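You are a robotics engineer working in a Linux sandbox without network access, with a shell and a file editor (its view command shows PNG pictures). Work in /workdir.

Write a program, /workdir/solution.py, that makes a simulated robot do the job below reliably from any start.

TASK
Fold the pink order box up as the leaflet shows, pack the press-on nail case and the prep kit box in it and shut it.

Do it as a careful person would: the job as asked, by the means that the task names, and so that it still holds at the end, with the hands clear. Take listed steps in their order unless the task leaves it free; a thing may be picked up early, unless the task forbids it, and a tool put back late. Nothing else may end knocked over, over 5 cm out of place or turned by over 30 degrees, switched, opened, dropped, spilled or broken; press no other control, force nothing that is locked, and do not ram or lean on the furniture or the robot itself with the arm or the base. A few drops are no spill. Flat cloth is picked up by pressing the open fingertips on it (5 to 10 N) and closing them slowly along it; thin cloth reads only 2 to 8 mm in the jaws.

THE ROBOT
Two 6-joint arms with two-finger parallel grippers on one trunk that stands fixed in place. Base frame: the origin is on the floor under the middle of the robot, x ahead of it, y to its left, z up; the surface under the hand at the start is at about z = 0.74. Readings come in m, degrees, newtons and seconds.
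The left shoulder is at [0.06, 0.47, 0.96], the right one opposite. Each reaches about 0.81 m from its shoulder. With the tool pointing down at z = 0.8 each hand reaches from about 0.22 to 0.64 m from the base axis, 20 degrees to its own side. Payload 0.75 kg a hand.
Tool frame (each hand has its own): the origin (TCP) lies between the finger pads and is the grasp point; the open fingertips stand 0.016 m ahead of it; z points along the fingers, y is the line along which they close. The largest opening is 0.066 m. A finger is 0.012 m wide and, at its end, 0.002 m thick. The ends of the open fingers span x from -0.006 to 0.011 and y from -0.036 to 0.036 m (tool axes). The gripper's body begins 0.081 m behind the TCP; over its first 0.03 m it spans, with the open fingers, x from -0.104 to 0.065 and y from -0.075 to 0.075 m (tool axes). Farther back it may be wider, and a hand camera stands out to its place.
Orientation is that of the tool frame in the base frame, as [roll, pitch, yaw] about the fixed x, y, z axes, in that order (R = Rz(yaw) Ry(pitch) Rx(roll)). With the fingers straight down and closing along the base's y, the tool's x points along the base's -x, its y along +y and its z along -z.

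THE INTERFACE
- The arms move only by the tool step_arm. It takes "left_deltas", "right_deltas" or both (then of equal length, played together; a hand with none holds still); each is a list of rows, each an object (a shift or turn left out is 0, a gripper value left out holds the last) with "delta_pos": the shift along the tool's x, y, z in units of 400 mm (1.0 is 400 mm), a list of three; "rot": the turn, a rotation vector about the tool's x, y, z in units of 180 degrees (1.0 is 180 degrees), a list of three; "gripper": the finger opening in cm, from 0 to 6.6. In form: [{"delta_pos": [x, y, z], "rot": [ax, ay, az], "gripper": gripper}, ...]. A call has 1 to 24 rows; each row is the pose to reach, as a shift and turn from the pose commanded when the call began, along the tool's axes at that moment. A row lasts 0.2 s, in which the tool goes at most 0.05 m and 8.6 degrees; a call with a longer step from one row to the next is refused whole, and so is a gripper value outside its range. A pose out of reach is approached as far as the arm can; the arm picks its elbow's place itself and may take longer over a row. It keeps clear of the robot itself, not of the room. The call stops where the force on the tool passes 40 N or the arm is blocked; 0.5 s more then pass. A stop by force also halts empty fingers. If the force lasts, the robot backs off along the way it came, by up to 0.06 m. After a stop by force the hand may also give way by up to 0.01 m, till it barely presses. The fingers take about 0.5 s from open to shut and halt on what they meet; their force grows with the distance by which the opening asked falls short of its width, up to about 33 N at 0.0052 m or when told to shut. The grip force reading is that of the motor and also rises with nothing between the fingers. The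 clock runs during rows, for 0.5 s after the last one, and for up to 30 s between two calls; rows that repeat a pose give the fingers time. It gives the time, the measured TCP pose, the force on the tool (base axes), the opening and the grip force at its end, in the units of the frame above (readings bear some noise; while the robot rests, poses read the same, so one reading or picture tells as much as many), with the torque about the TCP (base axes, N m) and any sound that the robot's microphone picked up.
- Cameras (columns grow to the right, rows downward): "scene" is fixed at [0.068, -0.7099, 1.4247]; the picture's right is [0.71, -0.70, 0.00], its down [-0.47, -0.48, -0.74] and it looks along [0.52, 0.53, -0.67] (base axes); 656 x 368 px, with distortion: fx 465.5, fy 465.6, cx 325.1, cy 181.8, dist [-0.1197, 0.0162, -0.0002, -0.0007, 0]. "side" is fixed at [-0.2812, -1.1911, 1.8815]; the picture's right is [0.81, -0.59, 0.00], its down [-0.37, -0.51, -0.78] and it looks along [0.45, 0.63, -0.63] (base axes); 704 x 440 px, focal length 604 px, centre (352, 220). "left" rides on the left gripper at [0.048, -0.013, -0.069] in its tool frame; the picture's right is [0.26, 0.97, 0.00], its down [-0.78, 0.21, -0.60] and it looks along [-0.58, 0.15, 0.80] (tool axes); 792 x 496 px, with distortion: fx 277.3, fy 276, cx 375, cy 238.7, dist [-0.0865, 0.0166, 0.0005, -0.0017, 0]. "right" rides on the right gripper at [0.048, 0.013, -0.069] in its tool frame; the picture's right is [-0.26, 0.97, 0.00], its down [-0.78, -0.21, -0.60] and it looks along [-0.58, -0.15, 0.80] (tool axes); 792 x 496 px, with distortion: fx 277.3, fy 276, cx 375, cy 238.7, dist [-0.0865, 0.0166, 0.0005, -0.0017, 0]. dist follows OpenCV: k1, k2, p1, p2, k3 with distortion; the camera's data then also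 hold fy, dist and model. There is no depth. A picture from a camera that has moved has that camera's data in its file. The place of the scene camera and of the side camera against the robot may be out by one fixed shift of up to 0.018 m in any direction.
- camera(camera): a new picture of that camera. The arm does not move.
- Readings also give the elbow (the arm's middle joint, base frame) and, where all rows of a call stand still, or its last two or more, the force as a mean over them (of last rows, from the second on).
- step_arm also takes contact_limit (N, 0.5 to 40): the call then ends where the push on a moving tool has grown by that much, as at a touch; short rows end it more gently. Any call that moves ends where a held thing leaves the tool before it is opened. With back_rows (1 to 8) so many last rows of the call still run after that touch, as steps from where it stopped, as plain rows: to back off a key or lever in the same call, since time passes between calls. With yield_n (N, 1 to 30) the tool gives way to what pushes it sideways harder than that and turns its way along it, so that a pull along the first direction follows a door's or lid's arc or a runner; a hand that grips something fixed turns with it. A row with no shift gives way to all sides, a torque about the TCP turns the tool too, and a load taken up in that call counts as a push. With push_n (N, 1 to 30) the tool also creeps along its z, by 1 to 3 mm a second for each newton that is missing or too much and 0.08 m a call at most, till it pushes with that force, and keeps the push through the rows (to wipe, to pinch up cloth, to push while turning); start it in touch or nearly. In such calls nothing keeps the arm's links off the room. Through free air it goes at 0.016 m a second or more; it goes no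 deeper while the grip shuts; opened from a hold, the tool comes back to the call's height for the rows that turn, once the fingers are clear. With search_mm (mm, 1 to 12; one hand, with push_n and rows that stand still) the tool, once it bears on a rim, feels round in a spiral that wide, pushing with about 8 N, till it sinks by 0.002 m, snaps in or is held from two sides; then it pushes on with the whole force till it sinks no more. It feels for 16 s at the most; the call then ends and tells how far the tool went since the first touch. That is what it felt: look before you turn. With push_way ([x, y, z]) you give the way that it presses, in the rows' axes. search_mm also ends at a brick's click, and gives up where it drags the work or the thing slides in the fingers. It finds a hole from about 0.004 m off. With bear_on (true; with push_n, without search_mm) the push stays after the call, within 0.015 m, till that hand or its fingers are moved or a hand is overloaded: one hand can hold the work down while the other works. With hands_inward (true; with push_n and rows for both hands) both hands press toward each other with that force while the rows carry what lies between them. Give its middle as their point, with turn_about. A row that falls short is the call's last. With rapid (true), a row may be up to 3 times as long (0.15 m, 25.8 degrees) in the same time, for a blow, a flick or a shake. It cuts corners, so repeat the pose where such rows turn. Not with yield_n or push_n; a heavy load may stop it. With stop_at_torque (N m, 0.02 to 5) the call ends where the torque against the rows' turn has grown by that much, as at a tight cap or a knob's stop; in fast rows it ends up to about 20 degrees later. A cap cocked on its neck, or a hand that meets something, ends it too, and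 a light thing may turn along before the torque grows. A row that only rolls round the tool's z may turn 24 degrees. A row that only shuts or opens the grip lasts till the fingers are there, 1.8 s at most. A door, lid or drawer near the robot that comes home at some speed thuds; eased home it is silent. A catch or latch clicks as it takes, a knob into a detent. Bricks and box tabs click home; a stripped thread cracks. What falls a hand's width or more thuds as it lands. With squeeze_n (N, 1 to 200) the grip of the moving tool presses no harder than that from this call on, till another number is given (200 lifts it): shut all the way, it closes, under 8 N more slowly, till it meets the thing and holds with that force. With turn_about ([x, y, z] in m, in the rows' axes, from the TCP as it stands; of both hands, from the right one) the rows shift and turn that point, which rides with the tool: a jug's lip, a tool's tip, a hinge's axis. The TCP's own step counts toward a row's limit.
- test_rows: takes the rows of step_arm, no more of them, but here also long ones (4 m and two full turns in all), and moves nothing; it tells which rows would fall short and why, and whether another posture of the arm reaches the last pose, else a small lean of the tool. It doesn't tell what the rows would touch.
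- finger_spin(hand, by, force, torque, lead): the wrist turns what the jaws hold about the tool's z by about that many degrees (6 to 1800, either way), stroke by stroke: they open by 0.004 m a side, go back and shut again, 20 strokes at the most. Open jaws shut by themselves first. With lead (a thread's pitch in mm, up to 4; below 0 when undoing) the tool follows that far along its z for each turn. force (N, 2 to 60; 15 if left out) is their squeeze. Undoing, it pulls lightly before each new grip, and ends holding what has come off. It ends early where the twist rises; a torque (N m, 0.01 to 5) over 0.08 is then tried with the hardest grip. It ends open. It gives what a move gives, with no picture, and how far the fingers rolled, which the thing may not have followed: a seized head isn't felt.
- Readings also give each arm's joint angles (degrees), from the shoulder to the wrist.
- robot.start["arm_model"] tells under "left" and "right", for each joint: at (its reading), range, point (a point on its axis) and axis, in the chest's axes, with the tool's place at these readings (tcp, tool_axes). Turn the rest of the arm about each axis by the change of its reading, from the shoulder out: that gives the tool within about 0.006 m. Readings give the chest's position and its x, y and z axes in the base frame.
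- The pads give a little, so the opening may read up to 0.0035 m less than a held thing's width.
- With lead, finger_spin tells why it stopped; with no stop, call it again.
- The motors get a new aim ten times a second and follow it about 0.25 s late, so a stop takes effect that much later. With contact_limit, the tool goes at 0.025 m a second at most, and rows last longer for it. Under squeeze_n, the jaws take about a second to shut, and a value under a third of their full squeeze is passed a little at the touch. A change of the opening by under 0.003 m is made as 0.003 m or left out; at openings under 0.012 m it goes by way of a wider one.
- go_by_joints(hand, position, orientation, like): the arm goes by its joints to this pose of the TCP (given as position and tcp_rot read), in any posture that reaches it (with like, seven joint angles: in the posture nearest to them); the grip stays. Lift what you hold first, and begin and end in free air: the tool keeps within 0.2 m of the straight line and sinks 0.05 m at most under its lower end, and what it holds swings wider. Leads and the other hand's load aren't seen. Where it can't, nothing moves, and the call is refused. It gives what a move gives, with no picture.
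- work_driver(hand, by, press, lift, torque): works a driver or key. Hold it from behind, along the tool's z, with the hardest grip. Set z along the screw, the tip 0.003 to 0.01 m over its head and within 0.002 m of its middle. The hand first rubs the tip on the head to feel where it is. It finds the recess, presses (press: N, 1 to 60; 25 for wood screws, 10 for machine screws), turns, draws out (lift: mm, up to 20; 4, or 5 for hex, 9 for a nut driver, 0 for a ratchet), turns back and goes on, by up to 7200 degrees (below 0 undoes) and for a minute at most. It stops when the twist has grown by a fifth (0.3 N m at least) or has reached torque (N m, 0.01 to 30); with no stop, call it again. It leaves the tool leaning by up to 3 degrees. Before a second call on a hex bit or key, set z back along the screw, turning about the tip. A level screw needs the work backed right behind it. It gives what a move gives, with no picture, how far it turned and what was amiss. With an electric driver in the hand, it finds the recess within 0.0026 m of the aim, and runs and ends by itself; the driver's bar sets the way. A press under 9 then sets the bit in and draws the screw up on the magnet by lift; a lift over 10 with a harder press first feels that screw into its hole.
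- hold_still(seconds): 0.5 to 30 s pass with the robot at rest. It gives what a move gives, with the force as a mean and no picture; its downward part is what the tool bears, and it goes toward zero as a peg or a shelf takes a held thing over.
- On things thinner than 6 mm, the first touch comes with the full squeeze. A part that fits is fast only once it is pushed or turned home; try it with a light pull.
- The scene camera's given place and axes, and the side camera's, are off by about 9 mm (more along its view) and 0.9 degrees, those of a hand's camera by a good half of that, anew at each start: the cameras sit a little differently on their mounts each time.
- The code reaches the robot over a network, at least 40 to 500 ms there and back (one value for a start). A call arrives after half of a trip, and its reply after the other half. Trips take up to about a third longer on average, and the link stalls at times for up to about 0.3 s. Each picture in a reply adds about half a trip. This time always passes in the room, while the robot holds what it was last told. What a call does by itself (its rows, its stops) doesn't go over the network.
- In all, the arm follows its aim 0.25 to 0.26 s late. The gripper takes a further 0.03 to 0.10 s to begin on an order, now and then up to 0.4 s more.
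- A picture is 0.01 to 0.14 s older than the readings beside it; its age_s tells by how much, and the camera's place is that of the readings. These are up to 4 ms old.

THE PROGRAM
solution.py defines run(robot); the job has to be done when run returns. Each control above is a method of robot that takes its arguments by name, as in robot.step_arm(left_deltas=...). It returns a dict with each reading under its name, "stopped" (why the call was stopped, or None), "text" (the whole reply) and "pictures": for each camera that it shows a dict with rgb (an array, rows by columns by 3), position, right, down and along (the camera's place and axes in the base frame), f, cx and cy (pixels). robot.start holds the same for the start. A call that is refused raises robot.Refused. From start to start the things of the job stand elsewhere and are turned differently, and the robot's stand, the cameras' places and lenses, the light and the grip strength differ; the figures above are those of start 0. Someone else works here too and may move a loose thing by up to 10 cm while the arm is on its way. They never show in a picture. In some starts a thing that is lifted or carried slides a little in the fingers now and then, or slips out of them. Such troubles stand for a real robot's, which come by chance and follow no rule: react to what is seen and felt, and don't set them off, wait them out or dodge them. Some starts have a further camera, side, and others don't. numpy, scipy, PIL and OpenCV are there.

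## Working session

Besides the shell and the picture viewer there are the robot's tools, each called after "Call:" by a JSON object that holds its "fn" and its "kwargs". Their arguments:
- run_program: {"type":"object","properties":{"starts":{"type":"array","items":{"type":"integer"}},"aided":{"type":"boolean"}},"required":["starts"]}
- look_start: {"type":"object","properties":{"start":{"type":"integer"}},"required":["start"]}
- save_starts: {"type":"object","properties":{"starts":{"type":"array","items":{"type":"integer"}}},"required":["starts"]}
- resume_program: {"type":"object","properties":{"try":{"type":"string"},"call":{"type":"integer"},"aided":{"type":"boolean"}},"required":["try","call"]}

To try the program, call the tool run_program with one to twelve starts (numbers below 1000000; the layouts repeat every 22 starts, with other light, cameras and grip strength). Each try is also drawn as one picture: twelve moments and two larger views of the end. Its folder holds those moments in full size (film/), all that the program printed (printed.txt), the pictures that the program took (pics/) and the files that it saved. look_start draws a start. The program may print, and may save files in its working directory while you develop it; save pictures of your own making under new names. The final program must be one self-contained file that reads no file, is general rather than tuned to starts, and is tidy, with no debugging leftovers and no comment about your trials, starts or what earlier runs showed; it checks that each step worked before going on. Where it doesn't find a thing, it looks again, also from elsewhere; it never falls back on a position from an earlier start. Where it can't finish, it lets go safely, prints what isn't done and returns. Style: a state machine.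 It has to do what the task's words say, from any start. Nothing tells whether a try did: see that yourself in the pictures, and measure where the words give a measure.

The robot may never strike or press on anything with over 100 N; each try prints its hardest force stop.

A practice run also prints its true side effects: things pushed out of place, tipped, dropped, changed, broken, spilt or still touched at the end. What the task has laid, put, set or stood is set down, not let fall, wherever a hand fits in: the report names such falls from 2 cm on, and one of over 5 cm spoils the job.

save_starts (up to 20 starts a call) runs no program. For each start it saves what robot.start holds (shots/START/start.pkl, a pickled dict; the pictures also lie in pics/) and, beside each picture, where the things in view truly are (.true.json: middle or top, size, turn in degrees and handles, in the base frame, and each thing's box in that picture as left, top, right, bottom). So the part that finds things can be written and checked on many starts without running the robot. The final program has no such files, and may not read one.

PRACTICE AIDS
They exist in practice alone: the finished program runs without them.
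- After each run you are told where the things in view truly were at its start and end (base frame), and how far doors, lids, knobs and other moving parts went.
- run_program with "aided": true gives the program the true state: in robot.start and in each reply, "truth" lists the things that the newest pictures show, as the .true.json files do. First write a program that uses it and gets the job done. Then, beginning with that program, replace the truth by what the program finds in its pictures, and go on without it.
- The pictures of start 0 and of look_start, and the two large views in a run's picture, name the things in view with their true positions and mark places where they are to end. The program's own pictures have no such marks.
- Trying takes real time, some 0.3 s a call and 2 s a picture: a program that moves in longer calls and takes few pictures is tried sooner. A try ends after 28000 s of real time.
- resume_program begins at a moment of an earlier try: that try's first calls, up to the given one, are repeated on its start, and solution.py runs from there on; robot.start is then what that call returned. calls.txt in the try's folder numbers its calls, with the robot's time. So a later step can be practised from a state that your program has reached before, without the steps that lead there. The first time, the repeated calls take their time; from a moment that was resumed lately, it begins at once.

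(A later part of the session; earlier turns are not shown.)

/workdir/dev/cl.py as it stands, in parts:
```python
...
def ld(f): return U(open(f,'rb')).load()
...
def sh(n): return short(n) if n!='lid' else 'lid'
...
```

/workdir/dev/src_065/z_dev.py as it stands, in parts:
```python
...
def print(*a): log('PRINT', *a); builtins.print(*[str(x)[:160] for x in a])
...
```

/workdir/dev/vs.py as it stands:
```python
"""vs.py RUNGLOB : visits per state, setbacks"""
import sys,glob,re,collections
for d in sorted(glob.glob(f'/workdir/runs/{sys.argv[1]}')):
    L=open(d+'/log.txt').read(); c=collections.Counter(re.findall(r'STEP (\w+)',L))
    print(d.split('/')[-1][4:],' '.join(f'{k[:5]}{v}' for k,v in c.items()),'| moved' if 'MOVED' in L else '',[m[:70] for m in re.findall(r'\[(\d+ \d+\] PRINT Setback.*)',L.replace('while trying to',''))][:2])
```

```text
truly, at the start (base frame, m): pink order box middle [0.35, -0.142, 0.741], turned -89.0 degrees; press-on nail case middle [0.287, 0.14, 0.754], turned -87.0 degrees; pink order box inside top [0.352, -0.142, 0.743], turned -89.0 degrees; prep kit box middle [0.361, 0.14, 0.754], turned -95.0 degrees; order board middle [0.325, 0.14, 0.743], turned -90.0 degrees; pink order box left side middle [0.349, -0.027, 0.741], turned to -0.0 degrees (shut 90.0, open 0.0); pink order box right side middle [0.352, -0.257, 0.741], turned to -0.0 degrees (shut 90.0, open 0.0); pink order box left back ear middle [0.442, -0.026, 0.741], turned to 0.0 degrees (shut 90.0, open 0.0); pink order box right back ear middle [0.444, -0.256, 0.741], turned to 0.0 degrees (shut 90.0, open 0.0); pink order box back wall middle [0.446, -0.141, 0.741], turned to -0.0 degrees (shut 90.0, open 0.0); pink order box right front ear middle [0.259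, -0.258, 0.741], turned to -0.0 degrees (shut 90.0, open 0.0); pink order box left front ear middle [0.257, -0.028, 0.741], turned to -0.0 degrees (shut 90.0, open 0.0); pink order box front wall middle [0.255, -0.143, 0.741], turned to -0.0 degrees (shut 90.0, open 0.0); pink order box left lid wing middle [0.538, -0.037, 0.741], turned to 0.0 degrees (shut 90.0, open 0.0); pink order box right lid wing middle [0.54, -0.243, 0.741], turned to 0.0 degrees (shut 90.0, open 0.0); pink order box wall top middle [0.223, -0.143, 0.741], turned to -0.0 degrees (shut 90.0, open 0.0)
truly, at the end (base frame, m): pink order box middle [0.308, -0.095, 0.741], turned -180.0 degrees; press-on nail case middle [0.31, -0.08, 0.751], turned -180.0 degrees; pink order box inside top [0.308, -0.097, 0.743], turned -180.0 degrees; prep kit box middle [0.324, -0.131, 0.751], turned -180.0 degrees; pink order box wall top middle [0.308, -0.031, 0.799], turned to 88.2 degrees (shut 90.0, open 0.0); pink order box front wall middle [0.308, -0.028, 0.77], turned to 89.5 degrees (shut 90.0, open 0.0); pink order box back wall middle [0.309, -0.163, 0.77], turned to 87.8 degrees (shut 90.0, open 0.0); pink order box lid flap middle [0.308, -0.04, 0.776], turned to 88.0 degrees (shut 90.0, open 0.0); pink order box inner wall middle [0.308, -0.035, 0.771], turned to 91.1 degrees (shut 90.0, open 0.0); pink order box right front ear middle [0.251, -0.032, 0.77], turned to 89.6 degrees (shut 90.0, open 0.0); pink order box left front ear middle [0.365, -0.031, 0.77], turned to 89.6 degrees (shut 90.0, open 0.0); pink order box right back ear middle [0.251, -0.159, 0.77], turned to 89.5 degrees (shut 90.0, open 0.0); pink order box left back ear middle [0.366, -0.158, 0.77], turned to 89.5 degrees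 (shut 90.0, open 0.0); order board middle [0.326, 0.151, 0.743], turned -90.0 degrees; pink order box lid middle [0.308, -0.102, 0.799], turned to 91.7 degrees (shut 90.0, open 0.0); pink order box right lid wing middle [0.228, -0.099, 0.778], turned to 94.7 degrees (shut 90.0, open 0.0)
truly, parts that move: pink order box left side turns from 90 (shut) to 0 (open) degrees: -0 at the start, -0 to 152.6 on the way, 90 at the end; pink order box right side turns from 90 (shut) to 0 (open) degrees: -0 at the start, -0 to 154.8 on the way, 90 at the end; pink order box left back ear turns from 90 (shut) to 0 (open) degrees: 0 at the start, -51 to 146.2 on the way, 89.5 at the end; pink order box right back ear turns from 90 (shut) to 0 (open) degrees: 0 at the start, -58.6 to 149.3 on the way, 89.5 at the end; pink order box back wall turns from 90 (shut) to 0 (open) degrees: -0 at the start, -1.4 to 90.5 on the way, 87.8 at the end; pink order box right front ear turns from 90 (shut) to 0 (open) degrees: -0 at the start, -58.6 to 149.4 on the way, 89.6 at the end; pink order box left front ear turns from 90 (shut) to 0 (open) degrees: -0 at the start, -51 to 145.1 on the way, 89.6 at the end; pink order box front wall turns from 90 (shut) to 0 (open) degrees: -0 at the start, -1.1 to 90.5 on the way, 89.5 at the end
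The box is folded, packed and shut.

start 225: the program ran to its end; ended at 1064 s after 401 calls; force stops 2, the hardest at 40 N; side effects: none; picture: runs/066_start225/film.png
truly, at the start (base frame, m): pink order box middle [0.335, -0.162, 0.741], turned -85.0 degrees; press-on nail case middle [0.287, 0.14, 0.754], turned -87.0 degrees; pink order box inside top [0.337, -0.161, 0.743], turned -85.0 degrees; prep kit box middle [0.361, 0.14, 0.754], turned -95.0 degrees; pink order box right back ear middle [0.438, -0.268, 0.741], turned to 0.0 degrees (shut 90.0, open 0.0); pink order box right lid wing middle [0.532, -0.247, 0.741], turned to 0.0 degrees (shut 90.0, open 0.0); pink order box right side middle [0.346, -0.276, 0.741], turned to -0.0 degrees (shut 90.0, open 0.0); pink order box back wall middle [0.43, -0.153, 0.741], turned to -0.0 degrees (shut 90.0, open 0.0); pink order box lid middle [0.52, -0.145, 0.741], turned to -0.0 degrees (shut 90.0, open 0.0); pink order box right front ear middle [0.253, -0.284, 0.741], turned to -0.0 degrees (shut 90.0, open 0.0); pink order box lid flap middle [0.605, -0.137, 0.741], turned to -0.0 degrees (shut 90.0, open 0.0); order board middle [0.325, 0.14, 0.743], turned -90.0 degrees; pink order box front wall middle [0.24, -0.17, 0.741], turned to -0.0 degrees (shut 90.0, open 0.0); pink order box left back ear middle [0.417, -0.039, 0.741], turned to 0.0 degrees (shut 90.0, open 0.0); pink order box left side middle [0.325, -0.047, 0.741], turned to -0.0 degrees (shut 90.0, open 0.0); pink order box left lid wing middle [0.514, -0.042, 0.741], turned to 0.0 degrees (shut 90.0, open 0.0)
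truly, at the end (base frame, m): pink order box middle [0.307, -0.108, 0.741], turned -180.0 degrees; press-on nail case middle [0.309, -0.093, 0.751], turned -180.0 degrees; pink order box inside top [0.307, -0.11, 0.743], turned -180.0 degrees; prep kit box middle [0.323, -0.145, 0.751], turned 180.0 degrees; pink order box wall top middle [0.307, -0.045, 0.799], turned to 87.1 degrees (shut 90.0, open 0.0); pink order box front wall middle [0.307, -0.041, 0.77], turned to 89.5 degrees (shut 90.0, open 0.0); pink order box back wall middle [0.308, -0.176, 0.77], turned to 87.7 degrees (shut 90.0, open 0.0); pink order box lid flap middle [0.307, -0.053, 0.776], turned to 88.1 degrees (shut 90.0, open 0.0); pink order box inner wall middle [0.307, -0.049, 0.771], turned to 92.2 degrees (shut 90.0, open 0.0); pink order box left front ear middle [0.364, -0.045, 0.77], turned to 89.6 degrees (shut 90.0, open 0.0); pink order box right front ear middle [0.25, -0.045, 0.77], turned to 89.6 degrees (shut 90.0, open 0.0); pink order box left back ear middle [0.365, -0.171, 0.77], turned to 89.5 degrees (shut 90.0, open 0.0); pink order box lid middle [0.308, -0.115, 0.799], turned to 91.5 degrees (shut 90.0, open 0.0); order board middle [0.327, 0.146, 0.743], turned -90.0 degrees; pink order box right lid wing middle [0.227, -0.113, 0.778], turned to 94.3 degrees (shut 90.0, open 0.0); pink order box left lid wing middle [0.388, -0.112, 0.778], turned to 92.8 degrees (shut 90.0, open 0.0)
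truly, parts that move: pink order box right back ear turns from 90 (shut) to 0 (open) degrees: 0 at the start, -46 to 149.7 on the way, 89.5 at the end; pink order box right lid wing turns from 90 (shut) to 0 (open) degrees: 0 at the start, 0 to 158.1 on the way, 94.3 at the end; pink order box right side turns from 90 (shut) to 0 (open) degrees: -0 at the start, -0 to 151.2 on the way, 90.1 at the end; pink order box back wall turns from 90 (shut) to 0 (open) degrees: -0 at the start, -2.2 to 90.5 on the way, 87.7 at the end; pink order box lid turns from 90 (shut) to 0 (open) degrees: -0 at the start, -0.1 to 91.6 on the way, 91.5 at the end; pink order box right front ear turns from 90 (shut) to 0 (open) degrees: -0 at the start, -46 to 149.2 on the way, 89.6 at the end; pink order box lid flap turns from 90 (shut) to 0 (open) degrees: -0 at the start, -2.3 to 110.8 on the way, 88.1 at the end; pink order box front wall turns from 90 (shut) to 0 (open) degrees: -0 at the start, -0.7 to 90.4 on the way, 89.5 at the end
Setback while trying to fold the sides up: stopped in row 8 (right hand): the force on the tool passed its limit at 40 N (the readings are from after the stop);
Setback while trying to fold the front wall up: stopped in row 7 (left hand): the force on the tool passed its limit at 40 N (the readings are from after the st
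The box is folded, packed and shut.

start 226: the program ran to its end; ended at 1133 s after 402 calls; force stops 0; side effects: none; picture: runs/066_start226/film.png
truly, at the start (base frame, m): pink order box middle [0.369, -0.259, 0.741], turned -84.0 degrees; press-on nail case middle [0.287, 0.04, 0.754], turned -87.0 degrees; pink order box inside top [0.371, -0.259, 0.743], turned -84.0 degrees; prep kit box middle [0.361, 0.04, 0.754], turned -95.0 degrees; order board middle [0.325, 0.04, 0.743], turned -90.0 degrees; pink order box left front ear middle [0.265, -0.155, 0.741], turned to -0.0 degrees (shut 90.0, open 0.0); pink order box left side middle [0.357, -0.145, 0.741], turned to -0.0 degrees (shut 90.0, open 0.0); pink order box right side middle [0.382, -0.374, 0.741], turned to -0.0 degrees (shut 90.0, open 0.0); pink order box left back ear middle [0.449, -0.135, 0.741], turned to 0.0 degrees (shut 90.0, open 0.0); pink order box right back ear middle [0.474, -0.364, 0.741], turned to 0.0 degrees (shut 90.0, open 0.0); pink order box right front ear middle [0.29, -0.383, 0.741], turned to -0.0 degrees (shut 90.0, open 0.0); pink order box back wall middle [0.464, -0.249, 0.741], turned to -0.0 degrees (shut 90.0, open 0.0); pink order box front wall middle [0.275, -0.269, 0.741], turned to -0.0 degrees (shut 90.0, open 0.0); pink order box wall top middle [0.243, -0.273, 0.741], turned to -0.0 degrees (shut 90.0, open 0.0); pink order box inner wall middle [0.212, -0.276, 0.741], turned to -0.0 degrees (shut 90.0, open 0.0); pink order box right lid wing middle [0.568, -0.342, 0.741], turned to 0.0 degrees (shut 90.0, open 0.0)
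truly, at the end (base frame, m): pink order box middle [0.312, -0.112, 0.741], turned -179.0 degrees; press-on nail case middle [0.316, -0.099, 0.751], turned -179.0 degrees; pink order box inside top [0.312, -0.114, 0.743], turned -179.0 degrees; prep kit box middle [0.329, -0.151, 0.751], turned -179.0 degrees; pink order box wall top middle [0.312, -0.049, 0.799], turned to 88.1 degrees (shut 90.0, open 0.0); pink order box front wall middle [0.312, -0.045, 0.77], turned to 89.5 degrees (shut 90.0, open 0.0); order board middle [0.32, 0.066, 0.743], turned -92.0 degrees; pink order box back wall middle [0.313, -0.18, 0.77], turned to 87.8 degrees (shut 90.0, open 0.0); pink order box lid flap middle [0.312, -0.057, 0.775], turned to 87.9 degrees (shut 90.0, open 0.0); pink order box inner wall middle [0.312, -0.052, 0.771], turned to 91.2 degrees (shut 90.0, open 0.0); pink order box left front ear middle [0.369, -0.048, 0.77], turned to 89.6 degrees (shut 90.0, open 0.0); pink order box right front ear middle [0.254, -0.049, 0.77], turned to 89.6 degrees (shut 90.0, open 0.0); pink order box right back ear middle [0.256, -0.176, 0.77], turned to 89.5 degrees (shut 90.0, open 0.0); pink order box left back ear middle [0.37, -0.175, 0.77], turned to 89.5 degrees (shut 90.0, open 0.0); pink order box lid middle [0.312, -0.119, 0.799], turned to 91.8 degrees (shut 90.0, open 0.0); pink order box right lid wing middle [0.231, -0.117, 0.778], turned to 92.3 degrees (shut 90.0, open 0.0)
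truly, parts that move: pink order box left front ear turns from 90 (shut) to 0 (open) degrees: -0 at the start, -47.2 to 146.7 on the way, 89.6 at the end; pink order box left side turns from 90 (shut) to 0 (open) degrees: -0 at the start, -0 to 151.5 on the way, 89.8 at the end; pink order box right side turns from 90 (shut) to 0 (open) degrees: -0 at the start, -0 to 152.7 on the way, 90 at the end; pink order box left back ear turns from 90 (shut) to 0 (open) degrees: 0 at the start, -47.1 to 145.3 on the way, 89.5 at the end; pink order box right back ear turns from 90 (shut) to 0 (open) degrees: 0 at the start, -51.3 to 148.1 on the way, 89.5 at the end; pink order box right front ear turns from 90 (shut) to 0 (open) degrees: -0 at the start, -51.3 to 148.7 on the way, 89.6 at the end; pink order box back wall turns from 90 (shut) to 0 (open) degrees: -0 at the start, -1.4 to 90.5 on the way, 87.8 at the end; pink order box front wall turns from 90 (shut) to 0 (open) degrees: -0 at the start, -0 to 90.4 on the way, 89.5 at the end
The box is folded, packed and shut.

start 231: the program ran to its end; ended at 1044 s after 383 calls; force stops 0; side effects: none; picture: runs/066_start231/film.png
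truly, at the start (base frame, m): pink order box middle [0.381, -0.145, 0.741], turned -92.0 degrees; press-on nail case middle [0.287, 0.14, 0.754], turned -87.0 degrees; pink order box inside top [0.383, -0.145, 0.743], turned -92.0 degrees; prep kit box middle [0.361, 0.14, 0.754], turned -95.0 degrees; order board middle [0.325, 0.14, 0.743], turned -90.0 degrees; pink order box front wall middle [0.286, -0.142, 0.741], turned to -0.0 degrees (shut 90.0, open 0.0); pink order box left front ear middle [0.293, -0.027, 0.741], turned to -0.0 degrees (shut 90.0, open 0.0); pink order box wall top middle [0.254, -0.141, 0.741], turned to -0.0 degrees (shut 90.0, open 0.0); pink order box left side middle [0.385, -0.03, 0.741], turned to -0.0 degrees (shut 90.0, open 0.0); pink order box inner wall middle [0.222, -0.14, 0.741], turned to -0.0 degrees (shut 90.0, open 0.0); pink order box right front ear middle [0.284, -0.257, 0.741], turned to -0.0 degrees (shut 90.0, open 0.0); pink order box right side middle [0.377, -0.261, 0.741], turned to -0.0 degrees (shut 90.0, open 0.0); pink order box back wall middle [0.476, -0.149, 0.741], turned to -0.0 degrees (shut 90.0, open 0.0); pink order box left back ear middle [0.478, -0.034, 0.741], turned to 0.0 degrees (shut 90.0, open 0.0); pink order box right back ear middle [0.469, -0.264, 0.741], turned to 0.0 degrees (shut 90.0, open 0.0); pink order box lid middle [0.566, -0.152, 0.741], turned to -0.0 degrees (shut 90.0, open 0.0)
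truly, at the end (base frame, m): pink order box middle [0.318, -0.11, 0.741], turned -180.0 degrees; press-on nail case middle [0.319, -0.093, 0.751], turned -179.0 degrees; pink order box inside top [0.318, -0.111, 0.743], turned -180.0 degrees; prep kit box middle [0.336, -0.147, 0.751], turned 180.0 degrees; pink order box wall top middle [0.317, -0.046, 0.799], turned to 88.2 degrees (shut 90.0, open 0.0); pink order box back wall middle [0.319, -0.177, 0.77], turned to 87.7 degrees (shut 90.0, open 0.0); pink order box front wall middle [0.317, -0.043, 0.77], turned to 89.5 degrees (shut 90.0, open 0.0); pink order box lid flap middle [0.318, -0.054, 0.776], turned to 88.1 degrees (shut 90.0, open 0.0); pink order box inner wall middle [0.317, -0.05, 0.771], turned to 91.0 degrees (shut 90.0, open 0.0); pink order box left front ear middle [0.374, -0.046, 0.77], turned to 89.6 degrees (shut 90.0, open 0.0); pink order box right back ear middle [0.261, -0.173, 0.77], turned to 89.5 degrees (shut 90.0, open 0.0); pink order box right front ear middle [0.26, -0.047, 0.77], turned to 89.6 degrees (shut 90.0, open 0.0); pink order box left back ear middle [0.376, -0.172, 0.77], turned to 89.5 degrees (shut 90.0, open 0.0); pink order box lid middle [0.318, -0.117, 0.799], turned to 91.7 degrees (shut 90.0, open 0.0); order board middle [0.329, 0.153, 0.743], turned -90.0 degrees; pink order box right lid wing middle [0.237, -0.114, 0.778], turned to 92.6 degrees (shut 90.0, open 0.0)
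truly, parts that move: pink order box front wall turns from 90 (shut) to 0 (open) degrees: -0 at the start, -0.3 to 90.4 on the way, 89.5 at the end; pink order box left front ear turns from 90 (shut) to 0 (open) degrees: -0 at the start, -50.3 to 145.4 on the way, 89.6 at the end; pink order box wall top turns from 90 (shut) to 0 (open) degrees: -0 at the start, -0.1 to 98.2 on the way, 88.2 at the end; pink order box left side turns from 90 (shut) to 0 (open) degrees: -0 at the start, -0 to 152.4 on the way, 90.1 at the end; pink order box inner wall turns from 90 (shut) to 0 (open) degrees: -0 at the start, -0 to 110.4 on the way, 91 at the end; pink order box right front ear turns from 90 (shut) to 0 (open) degrees: -0 at the start, -54.3 to 149.5 on the way, 89.6 at the end; pink order box right side turns from 90 (shut) to 0 (open) degrees: -0 at the start, -0 to 153.5 on the way, 90 at the end; pink order box back wall turns from 90 (shut) to 0 (open) degrees: -0 at the start, -1.4 to 90.5 on the way, 87.7 at the end
The box is folded, packed and shut.

start 233: the program ran to its end; ended at 1122 s after 404 calls; force stops 0; side effects: none; picture: runs/066_start233/film.png
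truly, at the start (base frame, m): pink order box middle [0.344, -0.156, 0.741], turned -87.0 degrees; press-on nail case middle [0.287, 0.14, 0.754], turned -87.0 degrees; pink order box inside top [0.346, -0.156, 0.743], turned -87.0 degrees; prep kit box middle [0.361, 0.14, 0.754], turned -95.0 degrees; pink order box right side middle [0.349, -0.271, 0.741], turned to -0.0 degrees (shut 90.0, open 0.0); order board middle [0.325, 0.14, 0.743], turned -90.0 degrees; pink order box right back ear middle [0.442, -0.267, 0.741], turned to 0.0 degrees (shut 90.0, open 0.0); pink order box right front ear middle [0.257, -0.275, 0.741], turned to -0.0 degrees (shut 90.0, open 0.0); pink order box back wall middle [0.439, -0.152, 0.741], turned to -0.0 degrees (shut 90.0, open 0.0); pink order box front wall middle [0.249, -0.16, 0.741], turned to -0.0 degrees (shut 90.0, open 0.0); pink order box left front ear middle [0.247, -0.045, 0.741], turned to -0.0 degrees (shut 90.0, open 0.0); pink order box wall top middle [0.217, -0.162, 0.741], turned to -0.0 degrees (shut 90.0, open 0.0); pink order box left side middle [0.339, -0.041, 0.741], turned to -0.0 degrees (shut 90.0, open 0.0); pink order box inner wall middle [0.186, -0.163, 0.741], turned to -0.0 degrees (shut 90.0, open 0.0); pink order box right lid wing middle [0.537, -0.251, 0.741], turned to 0.0 degrees (shut 90.0, open 0.0); pink order box lid middle [0.529, -0.148, 0.741], turned to -0.0 degrees (shut 90.0, open 0.0)
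truly, at the end (base frame, m): pink order box middle [0.31, -0.107, 0.741], turned 180.0 degrees; press-on nail case middle [0.313, -0.09, 0.751], turned 178.0 degrees; pink order box inside top [0.31, -0.109, 0.743], turned 180.0 degrees; pink order box wall top middle [0.31, -0.044, 0.799], turned to 86.7 degrees (shut 90.0, open 0.0); pink order box front wall middle [0.31, -0.04, 0.77], turned to 89.5 degrees (shut 90.0, open 0.0); pink order box back wall middle [0.31, -0.175, 0.77], turned to 87.7 degrees (shut 90.0, open 0.0); pink order box lid flap middle [0.31, -0.052, 0.776], turned to 88.1 degrees (shut 90.0, open 0.0); pink order box inner wall middle [0.31, -0.048, 0.771], turned to 92.6 degrees (shut 90.0, open 0.0); pink order box right front ear middle [0.253, -0.044, 0.77], turned to 89.6 degrees (shut 90.0, open 0.0); pink order box left front ear middle [0.367, -0.044, 0.77], turned to 89.6 degrees (shut 90.0, open 0.0); pink order box left back ear middle [0.367, -0.171, 0.77], turned to 89.5 degrees (shut 90.0, open 0.0); pink order box right back ear middle [0.252, -0.171, 0.77], turned to 89.5 degrees (shut 90.0, open 0.0); pink order box lid middle [0.31, -0.114, 0.799], turned to 91.6 degrees (shut 90.0, open 0.0); order board middle [0.328, 0.149, 0.743], turned -90.0 degrees; pink order box left lid wing middle [0.39, -0.111, 0.778], turned to 93.4 degrees (shut 90.0, open 0.0); pink order box right lid wing middle [0.229, -0.111, 0.778], turned to 92.7 degrees (shut 90.0, open 0.0)
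truly, parts that move: pink order box right side turns from 90 (shut) to 0 (open) degrees: -0 at the start, -0 to 150.9 on the way, 90 at the end; pink order box right back ear turns from 90 (shut) to 0 (open) degrees: 0 at the start, -44.8 to 148 on the way, 89.5 at the end; pink order box right front ear turns from 90 (shut) to 0 (open) degrees: -0 at the start, -44.9 to 149.9 on the way, 89.6 at the end; pink order box back wall turns from 90 (shut) to 0 (open) degrees: -0 at the start, -2.7 to 90.5 on the way, 87.7 at the end; pink order box front wall turns from 90 (shut) to 0 (open) degrees: -0 at the start, -0 to 90.4 on the way, 89.5 at the end; pink order box left front ear turns from 90 (shut) to 0 (open) degrees: -0 at the start, -50.1 to 144.7 on the way, 89.6 at the end; pink order box wall top turns from 90 (shut) to 0 (open) degrees: -0 at the start, -0.2 to 98.2 on the way, 86.7 at the end; pink order box left side turns from 90 (shut) to 0 (open) degrees: -0 at the start, -0 to 152.3 on the way, 89.2 at the end
Setback while trying to find the blank: the blank is not seen by both hands
Setback while trying to pack the nail case and the prep kit box: stopped in row 10 (left hand): the held thing left the tool; the commanded pose is now the meas
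The box is folded, packed and shut.

start 236: the program ran to its end; ended at 1042 s after 406 calls; force stops 2, the hardest at 74 N; side effects: order board was pushed out of place; picture: runs/066_start236/film.png
truly, at the start (base frame, m): pink order box middle [0.321, -0.055, 0.741], turned -88.0 degrees; press-on nail case middle [0.287, 0.24, 0.754], turned -87.0 degrees; pink order box inside top [0.323, -0.055, 0.743], turned -88.0 degrees; prep kit box middle [0.361, 0.24, 0.754], turned -95.0 degrees; pink order box right side middle [0.325, -0.17, 0.741], turned to -0.0 degrees (shut 90.0, open 0.0); pink order box back wall middle [0.416, -0.052, 0.741], turned to -0.0 degrees (shut 90.0, open 0.0); pink order box right back ear middle [0.417, -0.167, 0.741], turned to 0.0 degrees (shut 90.0, open 0.0); pink order box front wall middle [0.226, -0.058, 0.741], turned to -0.0 degrees (shut 90.0, open 0.0); pink order box right front ear middle [0.232, -0.173, 0.741], turned to -0.0 degrees (shut 90.0, open 0.0); pink order box wall top middle [0.194, -0.059, 0.741], turned to -0.0 degrees (shut 90.0, open 0.0); order board middle [0.325, 0.24, 0.743], turned -90.0 degrees; pink order box left side middle [0.317, 0.06, 0.741], turned to -0.0 degrees (shut 90.0, open 0.0); pink order box inner wall middle [0.162, -0.06, 0.741], turned to -0.0 degrees (shut 90.0, open 0.0); pink order box left back ear middle [0.41, 0.063, 0.741], turned to 0.0 degrees (shut 90.0, open 0.0); pink order box lid middle [0.506, -0.049, 0.741], turned to -0.0 degrees (shut 90.0, open 0.0); pink order box right lid wing middle [0.512, -0.152, 0.741], turned to 0.0 degrees (shut 90.0, open 0.0)
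truly, at the end (base frame, m): pink order box middle [0.304, -0.159, 0.741], turned 179.0 degrees; press-on nail case middle [0.308, -0.134, 0.751], turned 179.0 degrees; pink order box inside top [0.304, -0.161, 0.743], turned 179.0 degrees; prep kit box middle [0.32, -0.183, 0.751], turned -179.0 degrees; pink order box lid flap middle [0.302, -0.395, 0.791], turned to 100.1 degrees (shut 90.0, open 0.0); pink order box wall top middle [0.305, -0.096, 0.799], turned to 87.6 degrees (shut 90.0, open 0.0); pink order box left lid wing middle [0.383, -0.343, 0.778], turned to 93.6 degrees (shut 90.0, open 0.0); pink order box lid middle [0.302, -0.343, 0.757], turned to 7.8 degrees (shut 90.0, open 0.0); pink order box right lid wing middle [0.222, -0.341, 0.778], turned to 94.2 degrees (shut 90.0, open 0.0); pink order box front wall middle [0.305, -0.092, 0.77], turned to 89.5 degrees (shut 90.0, open 0.0); pink order box inner wall middle [0.305, -0.099, 0.771], turned to 91.7 degrees (shut 90.0, open 0.0); pink order box left back ear middle [0.362, -0.23, 0.77], turned to 76.7 degrees (shut 90.0, open 0.0); pink order box left front ear middle [0.362, -0.096, 0.77], turned to 89.6 degrees (shut 90.0, open 0.0); pink order box right front ear middle [0.248, -0.095, 0.77], turned to 89.6 degrees (shut 90.0, open 0.0); pink order box right back ear middle [0.246, -0.223, 0.77], turned to 86.8 degrees (shut 90.0, open 0.0); pink order box back wall middle [0.303, -0.254, 0.743], turned to 3.4 degrees (shut 90.0, open 0.0)
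truly, parts that move: pink order box right side turns from 90 (shut) to 0 (open) degrees: -0 at the start, -0 to 154.9 on the way, 90 at the end; pink order box back wall turns from 90 (shut) to 0 (open) degrees: -0 at the start, -1.4 to 90.4 on the way, 3.4 at the end; pink order box right back ear turns from 90 (shut) to 0 (open) degrees: 0 at the start, -59.1 to 149.6 on the way, 86.8 at the end; pink order box front wall turns from 90 (shut) to 0 (open) degrees: -0 at the start, -1.1 to 90.5 on the way, 89.5 at the end; pink order box right front ear turns from 90 (shut) to 0 (open) degrees: -0 at the start, -59.1 to 149.8 on the way, 89.6 at the end; pink order box wall top turns from 90 (shut) to 0 (open) degrees: -0 at the start, -0.1 to 98.3 on the way, 87.6 at the end; pink order box left side turns from 90 (shut) to 0 (open) degrees: -0 at the start, -0 to 151.2 on the way, 89.1 at the end; pink order box inner wall turns from 90 (shut) to 0 (open) degrees: -0 at the start, -0 to 109.5 on the way, 91.7 at the end
Setback while trying to shut the lid: stopped in row 3 (right hand): the force on the tool passed its limit at 65 N (the readings are from after the stop); the 
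Setback while trying to shut the lid: stopped in row 4 (right hand): the force on the tool passed its limit at 74 N (the readings are from after the stop); the 
Setback while trying to shut the lid: the left arm cannot reach its place
Setback while trying to shut the lid: the left arm cannot reach its place
Setback while trying to shut the lid: the left arm cannot reach its place
Setback while trying to shut the lid: the left arm cannot reach its place
Setback while trying to shut the lid: the left arm cannot reach its place
Setback while trying to shut the lid: the left arm cannot reach its place
Setback while trying to shut the lid: the left arm cannot reach its place

start 239: the program ran to its end; ended at 1008 s after 375 calls; force stops 0; side effects: none; picture: runs/066_start239/film.png
truly, at the start (base frame, m): pink order box middle [0.343, -0.155, 0.741], turned -86.0 degrees; press-on nail case middle [0.287, 0.14, 0.754], turned -87.0 degrees; pink order box inside top [0.344, -0.155, 0.743], turned -86.0 degrees; prep kit box middle [0.361, 0.14, 0.754], turned -95.0 degrees; order board middle [0.325, 0.14, 0.743], turned -90.0 degrees; pink order box left side middle [0.334, -0.04, 0.741], turned to -0.0 degrees (shut 90.0, open 0.0); pink order box front wall middle [0.248, -0.162, 0.741], turned to -0.0 degrees (shut 90.0, open 0.0); pink order box back wall middle [0.438, -0.148, 0.741], turned to -0.0 degrees (shut 90.0, open 0.0); pink order box left front ear middle [0.242, -0.047, 0.741], turned to -0.0 degrees (shut 90.0, open 0.0); pink order box wall top middle [0.216, -0.164, 0.741], turned to -0.0 degrees (shut 90.0, open 0.0); pink order box left back ear middle [0.427, -0.034, 0.741], turned to 0.0 degrees (shut 90.0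, open 0.0); pink order box right side middle [0.351, -0.27, 0.741], turned to -0.0 degrees (shut 90.0, open 0.0); pink order box inner wall middle [0.185, -0.166, 0.741], turned to -0.0 degrees (shut 90.0, open 0.0); pink order box right front ear middle [0.259, -0.276, 0.741], turned to -0.0 degrees (shut 90.0, open 0.0); pink order box right back ear middle [0.443, -0.263, 0.741], turned to 0.0 degrees (shut 90.0, open 0.0); pink order box lid middle [0.527, -0.142, 0.741], turned to -0.0 degrees (shut 90.0, open 0.0)
truly, at the end (base frame, m): pink order box middle [0.31, -0.112, 0.741], turned 180.0 degrees; press-on nail case middle [0.312, -0.095, 0.751], turned 179.0 degrees; pink order box inside top [0.31, -0.114, 0.743], turned 180.0 degrees; prep kit box middle [0.326, -0.146, 0.751], turned 178.0 degrees; pink order box wall top middle [0.31, -0.048, 0.799], turned to 86.7 degrees (shut 90.0, open 0.0); pink order box front wall middle [0.31, -0.045, 0.77], turned to 89.5 degrees (shut 90.0, open 0.0); pink order box back wall middle [0.31, -0.18, 0.77], turned to 87.8 degrees (shut 90.0, open 0.0); pink order box lid flap middle [0.31, -0.057, 0.776], turned to 88.1 degrees (shut 90.0, open 0.0); pink order box inner wall middle [0.31, -0.052, 0.771], turned to 92.5 degrees (shut 90.0, open 0.0); pink order box left front ear middle [0.367, -0.049, 0.77], turned to 89.6 degrees (shut 90.0, open 0.0); pink order box left back ear middle [0.367, -0.175, 0.77], turned to 89.5 degrees (shut 90.0, open 0.0); pink order box right front ear middle [0.253, -0.048, 0.77], turned to 89.6 degrees (shut 90.0, open 0.0); pink order box right back ear middle [0.253, -0.175, 0.77], turned to 89.5 degrees (shut 90.0, open 0.0); pink order box lid middle [0.31, -0.119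, 0.799], turned to 91.6 degrees (shut 90.0, open 0.0); order board middle [0.327, 0.152, 0.743], turned -91.0 degrees; pink order box left lid wing middle [0.39, -0.116, 0.778], turned to 95.4 degrees (shut 90.0, open 0.0)
truly, parts that move: pink order box left side turns from 90 (shut) to 0 (open) degrees: -0 at the start, -0 to 152.1 on the way, 89.2 at the end; pink order box front wall turns from 90 (shut) to 0 (open) degrees: -0 at the start, -0 to 90.4 on the way, 89.5 at the end; pink order box back wall turns from 90 (shut) to 0 (open) degrees: -0 at the start, -2.7 to 90.5 on the way, 87.8 at the end; pink order box left front ear turns from 90 (shut) to 0 (open) degrees: -0 at the start, -49.5 to 145 on the way, 89.6 at the end; pink order box wall top turns from 90 (shut) to 0 (open) degrees: -0 at the start, -0.1 to 98 on the way, 86.7 at the end; pink order box left back ear turns from 90 (shut) to 0 (open) degrees: 0 at the start, -49.4 to 145.5 on the way, 89.5 at the end; pink order box right side turns from 90 (shut) to 0 (open) degrees: -0 at the start, -0 to 154.2 on the way, 89.9 at the end; pink order box inner wall turns from 90 (shut) to 0 (open) degrees: -0 at the start, -0 to 109.7 on the way, 92.5 at the end
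The box is folded, packed and shut.
```

```bash
cd /workdir/dev; python3 vs.py '066*' | cut -c1-130; for s in 107 236; do echo == $s; grep -A12 "STEP SHUT 1 " ../runs/066_start$s/log.txt | cut -c1-235; done
```

```text
start100 SURVE1 CLEAR2 FETCH2 SIDES3 EARS4 FRONT2 INNER2 PRESS1 BACK_2 WINGS4 PACK6 SHUT3 PRESS1 TIDY2  []
start104 SURVE1 CLEAR2 FETCH2 SIDES3 EARS4 FRONT2 INNER2 PRESS1 BACK_2 WINGS4 PACK6 SHUT3 PRESS1 TIDY2  []
start107 SURVE1 CLEAR2 FETCH2 SIDES7 EARS4 FRONT2 INNER2 PRESS1 BACK_2 WINGS4 PACK6 SHUT16  ['109 356] PRINT Setback  fold the sid
start220 SURVE1 CLEAR2 FETCH4 SIDES4 EARS4 FRONT2 INNER2 PRESS1 BACK_2 WINGS4 PACK6 SHUT3 PRESS1 TIDY2  []
start224 SURVE1 CLEAR2 FETCH2 SIDES3 EARS4 FRONT2 INNER2 PRESS1 BACK_2 WINGS4 PACK6 SHUT4 PRESS1 TIDY2  []
start225 SURVE1 CLEAR2 FETCH2 SIDES4 EARS4 FRONT3 INNER2 PRESS1 BACK_2 WINGS4 PACK6 SHUT3 PRESS1 TIDY2  ['70 206] PRINT Setback  f
start226 SURVE1 CLEAR2 FETCH2 SIDES4 EARS4 FRONT2 INNER2 PRESS1 BACK_2 WINGS4 PACK6 SHUT4 PRESS2 TIDY2 | moved []
start231 SURVE1 CLEAR2 FETCH3 SIDES3 EARS4 FRONT2 INNER2 PRESS1 BACK_2 WINGS4 PACK6 SHUT3 PRESS1 TIDY2  []
start233 SURVE2 CLEAR2 FETCH2 SIDES3 EARS4 FRONT2 INNER2 PRESS1 BACK_2 WINGS4 PACK7 SHUT3 PRESS1 TIDY2  ['8 19] PRINT Setback  fin
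start236 SURVE1 CLEAR2 FETCH2 SIDES4 EARS4 FRONT2 INNER2 PRESS1 BACK_2 WINGS4 PACK6 SHUT11  ['374 999] PRINT Setback  shut the lid
start239 SURVE1 CLEAR2 FETCH2 SIDES3 EARS4 FRONT2 INNER2 PRESS1 BACK_2 WINGS4 PACK6 SHUT3 PRESS1 TIDY2  []
start7 SURVE1 CLEAR2 FETCH3 SIDES4 EARS4 FRONT2 INNER2 PRESS1 BACK_2 WINGS4 PACK6 SHUT3 PRESS1 TIDY2  []
== 107
[365 1072] STEP SHUT 1 real 1121
[378 1106] LOOK true (300.0 -108.2 -89.5) fw=90 wt=88 iw=92 bw=6 f=52 ls=90 rs=90 lfe=90 rfe=90 lbe=68 rbe=86 lw=92 rw=97 | err (-0.4 -0.1 -0.2) lbe+16 sup 255/472 0.3s 
[378 1106] STEP SHUT 2 real 1149
[412 1173] LOOK true (302.0 -104.1 -89.5) fw=90 wt=87 iw=92 bw=6 lid=22 f=73 ls=89 rs=90 lfe=90 rfe=90 lbe=69 rbe=86 lw=92 rw=97 | err (-0.1 -0.2 -0.1) wt+3 lid+3 f+25 lbe+14 sup 249/442 2.0s 
[412 1173] STEP SHUT 3 real 1216
[416 1188] ODD shut1674/regain_lid1717/reach1093/travel900 {'stopped': 'stopped in row 5 (right hand): the force on the tool passed its limit at 58 N (the readings are from after the stop); the commanded pose is now the measured one'}
[416 1188] PRINT Setback while trying to shut the lid: stopped in row 5 (right hand): the force on the tool passed its limit at 58 N (the readings are from after the stop); the commanded pose is now the measured one
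[416 1188] SETBACK at  true (306.0 -103.0 -90.0) fw=90 wt=87 iw=92 f=43 ls=89 rs=90 lfe=90 rfe=90 lbe=69 rbe=86 lw=92 rw=97
[419 1193] STEP SHUT 4 real 1233
[423 1200] LOOK true (304.0 -103.1 -89.5) fw=90 wt=87 iw=92 bw=3 lid=8 f=56 ls=89 rs=90 lfe=90 rfe=90 lbe=69 rbe=86 lw=92 rw=97 | err (0.1 -0.5 -0.2) wt+3 bw-3 lid+12 f+41 lbe+14 lw+5 sup 187/416 0.2s 
[457 1267] LOOK true (304.0 -102.1 -89.5) fw=90 wt=86 iw=93 bw=8 lid=20 f=73 ls=89 rs=90 lfe=90 rfe=90 lbe=70 rbe=86 lw=92 rw=97 | err (-0.6 -0.0 -0.3) wt+4 f+26 lbe+12 sup 219/399 2.0s 
[457 1267] STEP SHUT 5 real 1301
[491 1336] LOOK true (305.0 -102.1 -89.5) fw=90 wt=86 iw=93 bw=8 lid=21 f=73 ls=89 rs=90 lfe=90 rfe=90 lbe=70 rbe=86 lw=92 rw=97 | err (-0.1 0.3 -0.1) wt+4 iw-3 f+26 lbe+7 sup 222/403 2.4s 
== 236
[323 885] STEP SHUT 1 real 907
[336 918] LOOK true (300.3 -108.5 -90.1) fw=90 wt=89 iw=91 bw=8 f=52 ls=90 rs=90 lfe=90 rfe=90 lbe=75 rbe=87 lw=94 rw=94 | err (1.2 1.3 0.4)  sup 286/452 0.3s 
[336 918] STEP SHUT 2 real 931
[370 983] LOOK true (299.3 -110.5 -91.1) fw=90 wt=88 iw=92 bw=6 lid=24 f=77 ls=89 rs=90 lfe=90 rfe=90 lbe=77 rbe=87 lw=94 rw=94 | err (1.9 2.4 0.8) bw-7 lid+14 f+13 lw+3 sup 234/408 2.8s 
[370 983] STEP SHUT 3 real 993
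[374 999] ODD shut1674/regain_lid1717/reach1093/travel900 {'stopped': 'stopped in row 3 (right hand): the force on the tool passed its limit at 65 N (the readings are from after the stop); the commanded pose is now the measured one'}
[374 999] PRINT Setback while trying to shut the lid: stopped in row 3 (right hand): the force on the tool passed its limit at 65 N (the readings are from after the stop); the commanded pose is now the measured one
[374 999] SETBACK at  true (302.0 -110.0 -89.0) fw=90 wt=88 iw=92 bw=6 f=172 ls=89 rs=90 lfe=90 rfe=90 lbe=77 rbe=87 lw=94 rw=94
[377 1004] STEP SHUT 4 real 1012
[381 1010] LOOK true (304.3 -107.5 -90.1) fw=90 wt=88 iw=92 bw=4 lid=9 f=98 ls=89 rs=90 lfe=90 rfe=90 lbe=77 rbe=87 lw=94 rw=94 | err (1.6 1.4 0.2) iw-3 bw-8 lid+17 lw+3 sup 228/426 0.2s 
[385 1024] ODD shut1674/regain_lid1717/reach1093/travel900 {'stopped': 'stopped in row 4 (right hand): the force on the tool passed its limit at 74 N (the readings are from after the stop); the commanded pose is now the measured one'}
[385 1024] PRINT Setback while trying to shut the lid: stopped in row 4 (right hand): the force on the tool passed its limit at 74 N (the readings are from after the stop); the commanded pose is now the measured one
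[385 1024] SETBACK at  true (306.0 -153.0 -91.0) fw=90 wt=88 iw=92 f=169 ls=89 rs=90 lfe=90 rfe=90 lbe=77 rbe=87 lw=94 rw=94
```

```bash
cd /workdir/dev; python3 - <<'E'
from cl import *
import re
for d in sorted(glob.glob('/workdir/runs/06[56]*')):
    C=[c for c in ld(d+'/calls.pkl') if c['where'] and c['where'][0].startswith('pack')]
    if C: print(d[-12:],*[f"{sh(n)} {C[0]['box'][1][n]:.0f} min {min((c['box'][1][n],c['where'][-1]) for c in C)} end {C[-1]['box'][1][n]:.0f}" for n in('left back ear','right back ear')])
E
python3 cl.py 66 236 341 378 | cut -c1-150
```

```text
065_start100 lbe 85 min (84.7, 'pick1610') end 85 rbe 88 min (87.5, 'pick1610') end 88
065_start107 lbe 85 min (85.1, 'pack1597') end 85 rbe 87 min (87.1, 'pack1597') end 87
065_start109 lbe 85 min (85.4, 'let_go1097') end 85 rbe 87 min (86.8, 'travel889') end 87
065_start110 lbe 85 min (84.8, 'pack1597') end 85 rbe 87 min (87.3, 'pack1597') end 87
065_start118 lbe 85 min (84.9, 'pick1610') end 85 rbe 87 min (87.3, 'pick1610') end 87
065_start120 lbe 86 min (85.8, 'pack1597') end 86 rbe 88 min (87.8, 'pack1597') end 88
/065_start18 lbe 85 min (84.6, 'let_go1097') end 85 rbe 87 min (87.2, 'let_go1097') end 87
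066_start100 lbe 85 min (85.1, 'put_in1646') end 86 rbe 87 min (87.4, 'pick1632') end 87
066_start104 lbe 86 min (85.7, 'put_in1646') end 86 rbe 88 min (87.5, 'pick1632') end 88
066_start107 lbe 85 min (55.2, 'put_in1647') end 68 rbe 86 min (86.0, 'put_in1646') end 86
066_start220 lbe 86 min (85.0, 'put_in1646') end 86 rbe 87 min (86.7, 'pick1632') end 87
066_start224 lbe 86 min (84.8, 'put_in1646') end 85 rbe 87 min (87.1, 'pick1632') end 87
066_start225 lbe 85 min (83.2, 'put_in1646') end 83 rbe 87 min (87.3, 'pick1632') end 87
066_start226 lbe 85 min (84.6, 'put_in1646') end 85 rbe 86 min (86.5, 'pick1632') end 86
066_start231 lbe 85 min (84.2, 'put_in1646') end 84 rbe 87 min (87.3, 'pick1632') end 87
066_start233 lbe 85 min (82.2, 'put_in1647') end 83 rbe 87 min (86.5, 'put_in1646') end 86
066_start236 lbe 86 min (75.1, 'put_in1646') end 75 rbe 87 min (87.1, 'put_in1646') end 87
066_start239 lbe 85 min (81.5, 'put_in1646') end 82 rbe 87 min (86.8, 'pick1632') end 87
s/066_start7 lbe 85 min (83.8, 'put_in1646') end 84 rbe 88 min (87.5, 'pick1632') end 88
341 aise_lid1693/reach1093 B298,-113,-90 L(-63,2,33.4) e(1,1,3) w8 R(273,5,75.4) e(-4,2,45) w0 fw=90 wt=89 iw=92 bw=8 f=52 ls=90 rs=90 lfe=90 rfe=90 l
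342 aise_lid1693/reach1093 B298,-113,-90 R(273,7,31.9) e(-4,3,1) w0 
343 raise_lid1695          B300,-108,-90 L(-62,2,33.1) e(-3,3,3) w8 R(63,-1,164.5) e(2,-1,3) w0 lid=44 f=58
344 raise_lid1697/wait793  B300,-108,-90 
345 raise_lid1698          B300,-108,-90 R(75,3,117.7) e(2,3,4) w0 f=127
346 raise_lid1700          B300,-108,-90 R(79,4,109.0) e(1,4,4) w20 bw=-0 lid=38 f=132
347 raise_lid1700          B300,-108,-90 R(83,4,99.9) e(1,4,5) w42 lid=32 f=135
348 raise_lid1700          B300,-108,-90 R(89,4,89.2) e(1,4,4) w64 lid=24
349 raise_lid1701          B300,-108,-90 R(69,-0,86.2) e(-1,0,3) w64 bw=5
350 raise_lid1702          B297,-113,-91 L(-62,2,34.9) e(2,2,5) w8 R(64,4,82.4) e(-1,0,4) w64 
351 raise_lid1703          B297,-113,-91 
352 raise_lid1704          B297,-113,-91 L(-63,0,60.8) e(-0,-1,-2) w24 
353 raise_lid1706          B297,-113,-91 R(45,3,66.6) e(0,-0,-1) w64 
354 tuck_flap1737          B297,-113,-91 L(-124,-2,74.6) e(2,-1,-0) w24 R(44,3,67.3) e(-0,-0,-1) w64 
355 tuck_flap1739          B297,-113,-91 L(-125,-2,74.3) e(1,-2,-1) w24 
356 flap1740/push_flap1727 B297,-113,-91 L(-66,-1,120.8) e(-1,-2,-1) w0 
357 flap1740/push_flap1730 B297,-113,-91 L(-63,1,109.8) e(-0,0,-0) w0 
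358 flap1740/push_flap1730 B297,-113,-91 L(-60,1,102.4) e(0,-0,-0) w0 R(44,4,66.4) e(-0,0,-1) w64 
359 flap1740/push_flap1730 B297,-113,-91 L(-54,1,95.3) e(-0,-0,-0) w0 R(44,3,66.2) e(-0,-0,-1) w64 
360 flap1740/push_flap1730 B297,-113,-91 L(-50,0,88.4) e(-1,-1,-0) w0 R(44,4,65.4) e(1,0,-1) w64 
361 flap1740/push_flap1730 B297,-113,-91 L(-48,-1,82.2) e(0,-2,-0) w0 R(43,2,63.3) e(0,-1,-1) w64 
362 flap1740/push_flap1730 B297,-113,-91 L(-51,1,68.2) e(1,-0,2) w0 R(40,4,61.4) e(-1,0,2) w64 
363 flap1740/push_flap1731 B297,-113,-91 L(-68,-1,66.5) e(1,-1,-1) w0 R(39,3,61.2) e(-2,0,3) w64 
364 flap1740/push_flap1732 B297,-113,-91 L(-189,-4,113.3) e(2,-2,3) w0 
365 tuck_flap1741          B297,-113,-91 L(-190,-4,113.0) e(0,-2,3) w0 R(42,2,50.9) e(1,-2,2) w64 
366 tuck_flap1744          B297,-113,-91 R(72,5,117.9) e(1,1,-1) w64 f=77
367 look1159/retire1127    B297,-113,-91 L(-151,-4,169.4) e(-1,-3,-1) w66 R(152,6,171.8) e(3,0,2) w64 
368 look1159/retire1127    B297,-113,-91 
371 gain_lid1715/reach1093 B297,-113,-91 L(-77,1,63.8) e(0,0,1) w23 
372 regain_lid1716         B297,-116,-91 L(-64,4,64.4) e(-0,3,2) w23 
373 gain_lid1717/reach1093 B298,-111,-90 R(203,4,38.0) e(1,3,45) w64 lid=-0 f=145
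374 gain_lid1717/reach1093 B302,-110,-89 L(-59,4,63.9) e(-2,6,1) w24 R(201,5,28.5) e(-3,12,35) w63 f=172
375                        B302,-110,-90 L(-59,3,64.0) e(0,0,0) w23 R(201,6,28.0) e(1,-2,-1) w60 
376                        B302,-110,-90 L(-110,1,95.4) e(2,-2,-1) w23 bw=-0
377                        B302,-110,-90 L(-110,1,95.3) e(1,-2,-1) w23 R(241,4,73.3) e(-0,-2,-4) w60 bw=4 lid=9 f=99
378 retire1127             B302,-110,-90 L(-144,-6,172.0) e(1,-3,2) w66 R(155,-6,167.0) e(0,-4,-3) w66 
```

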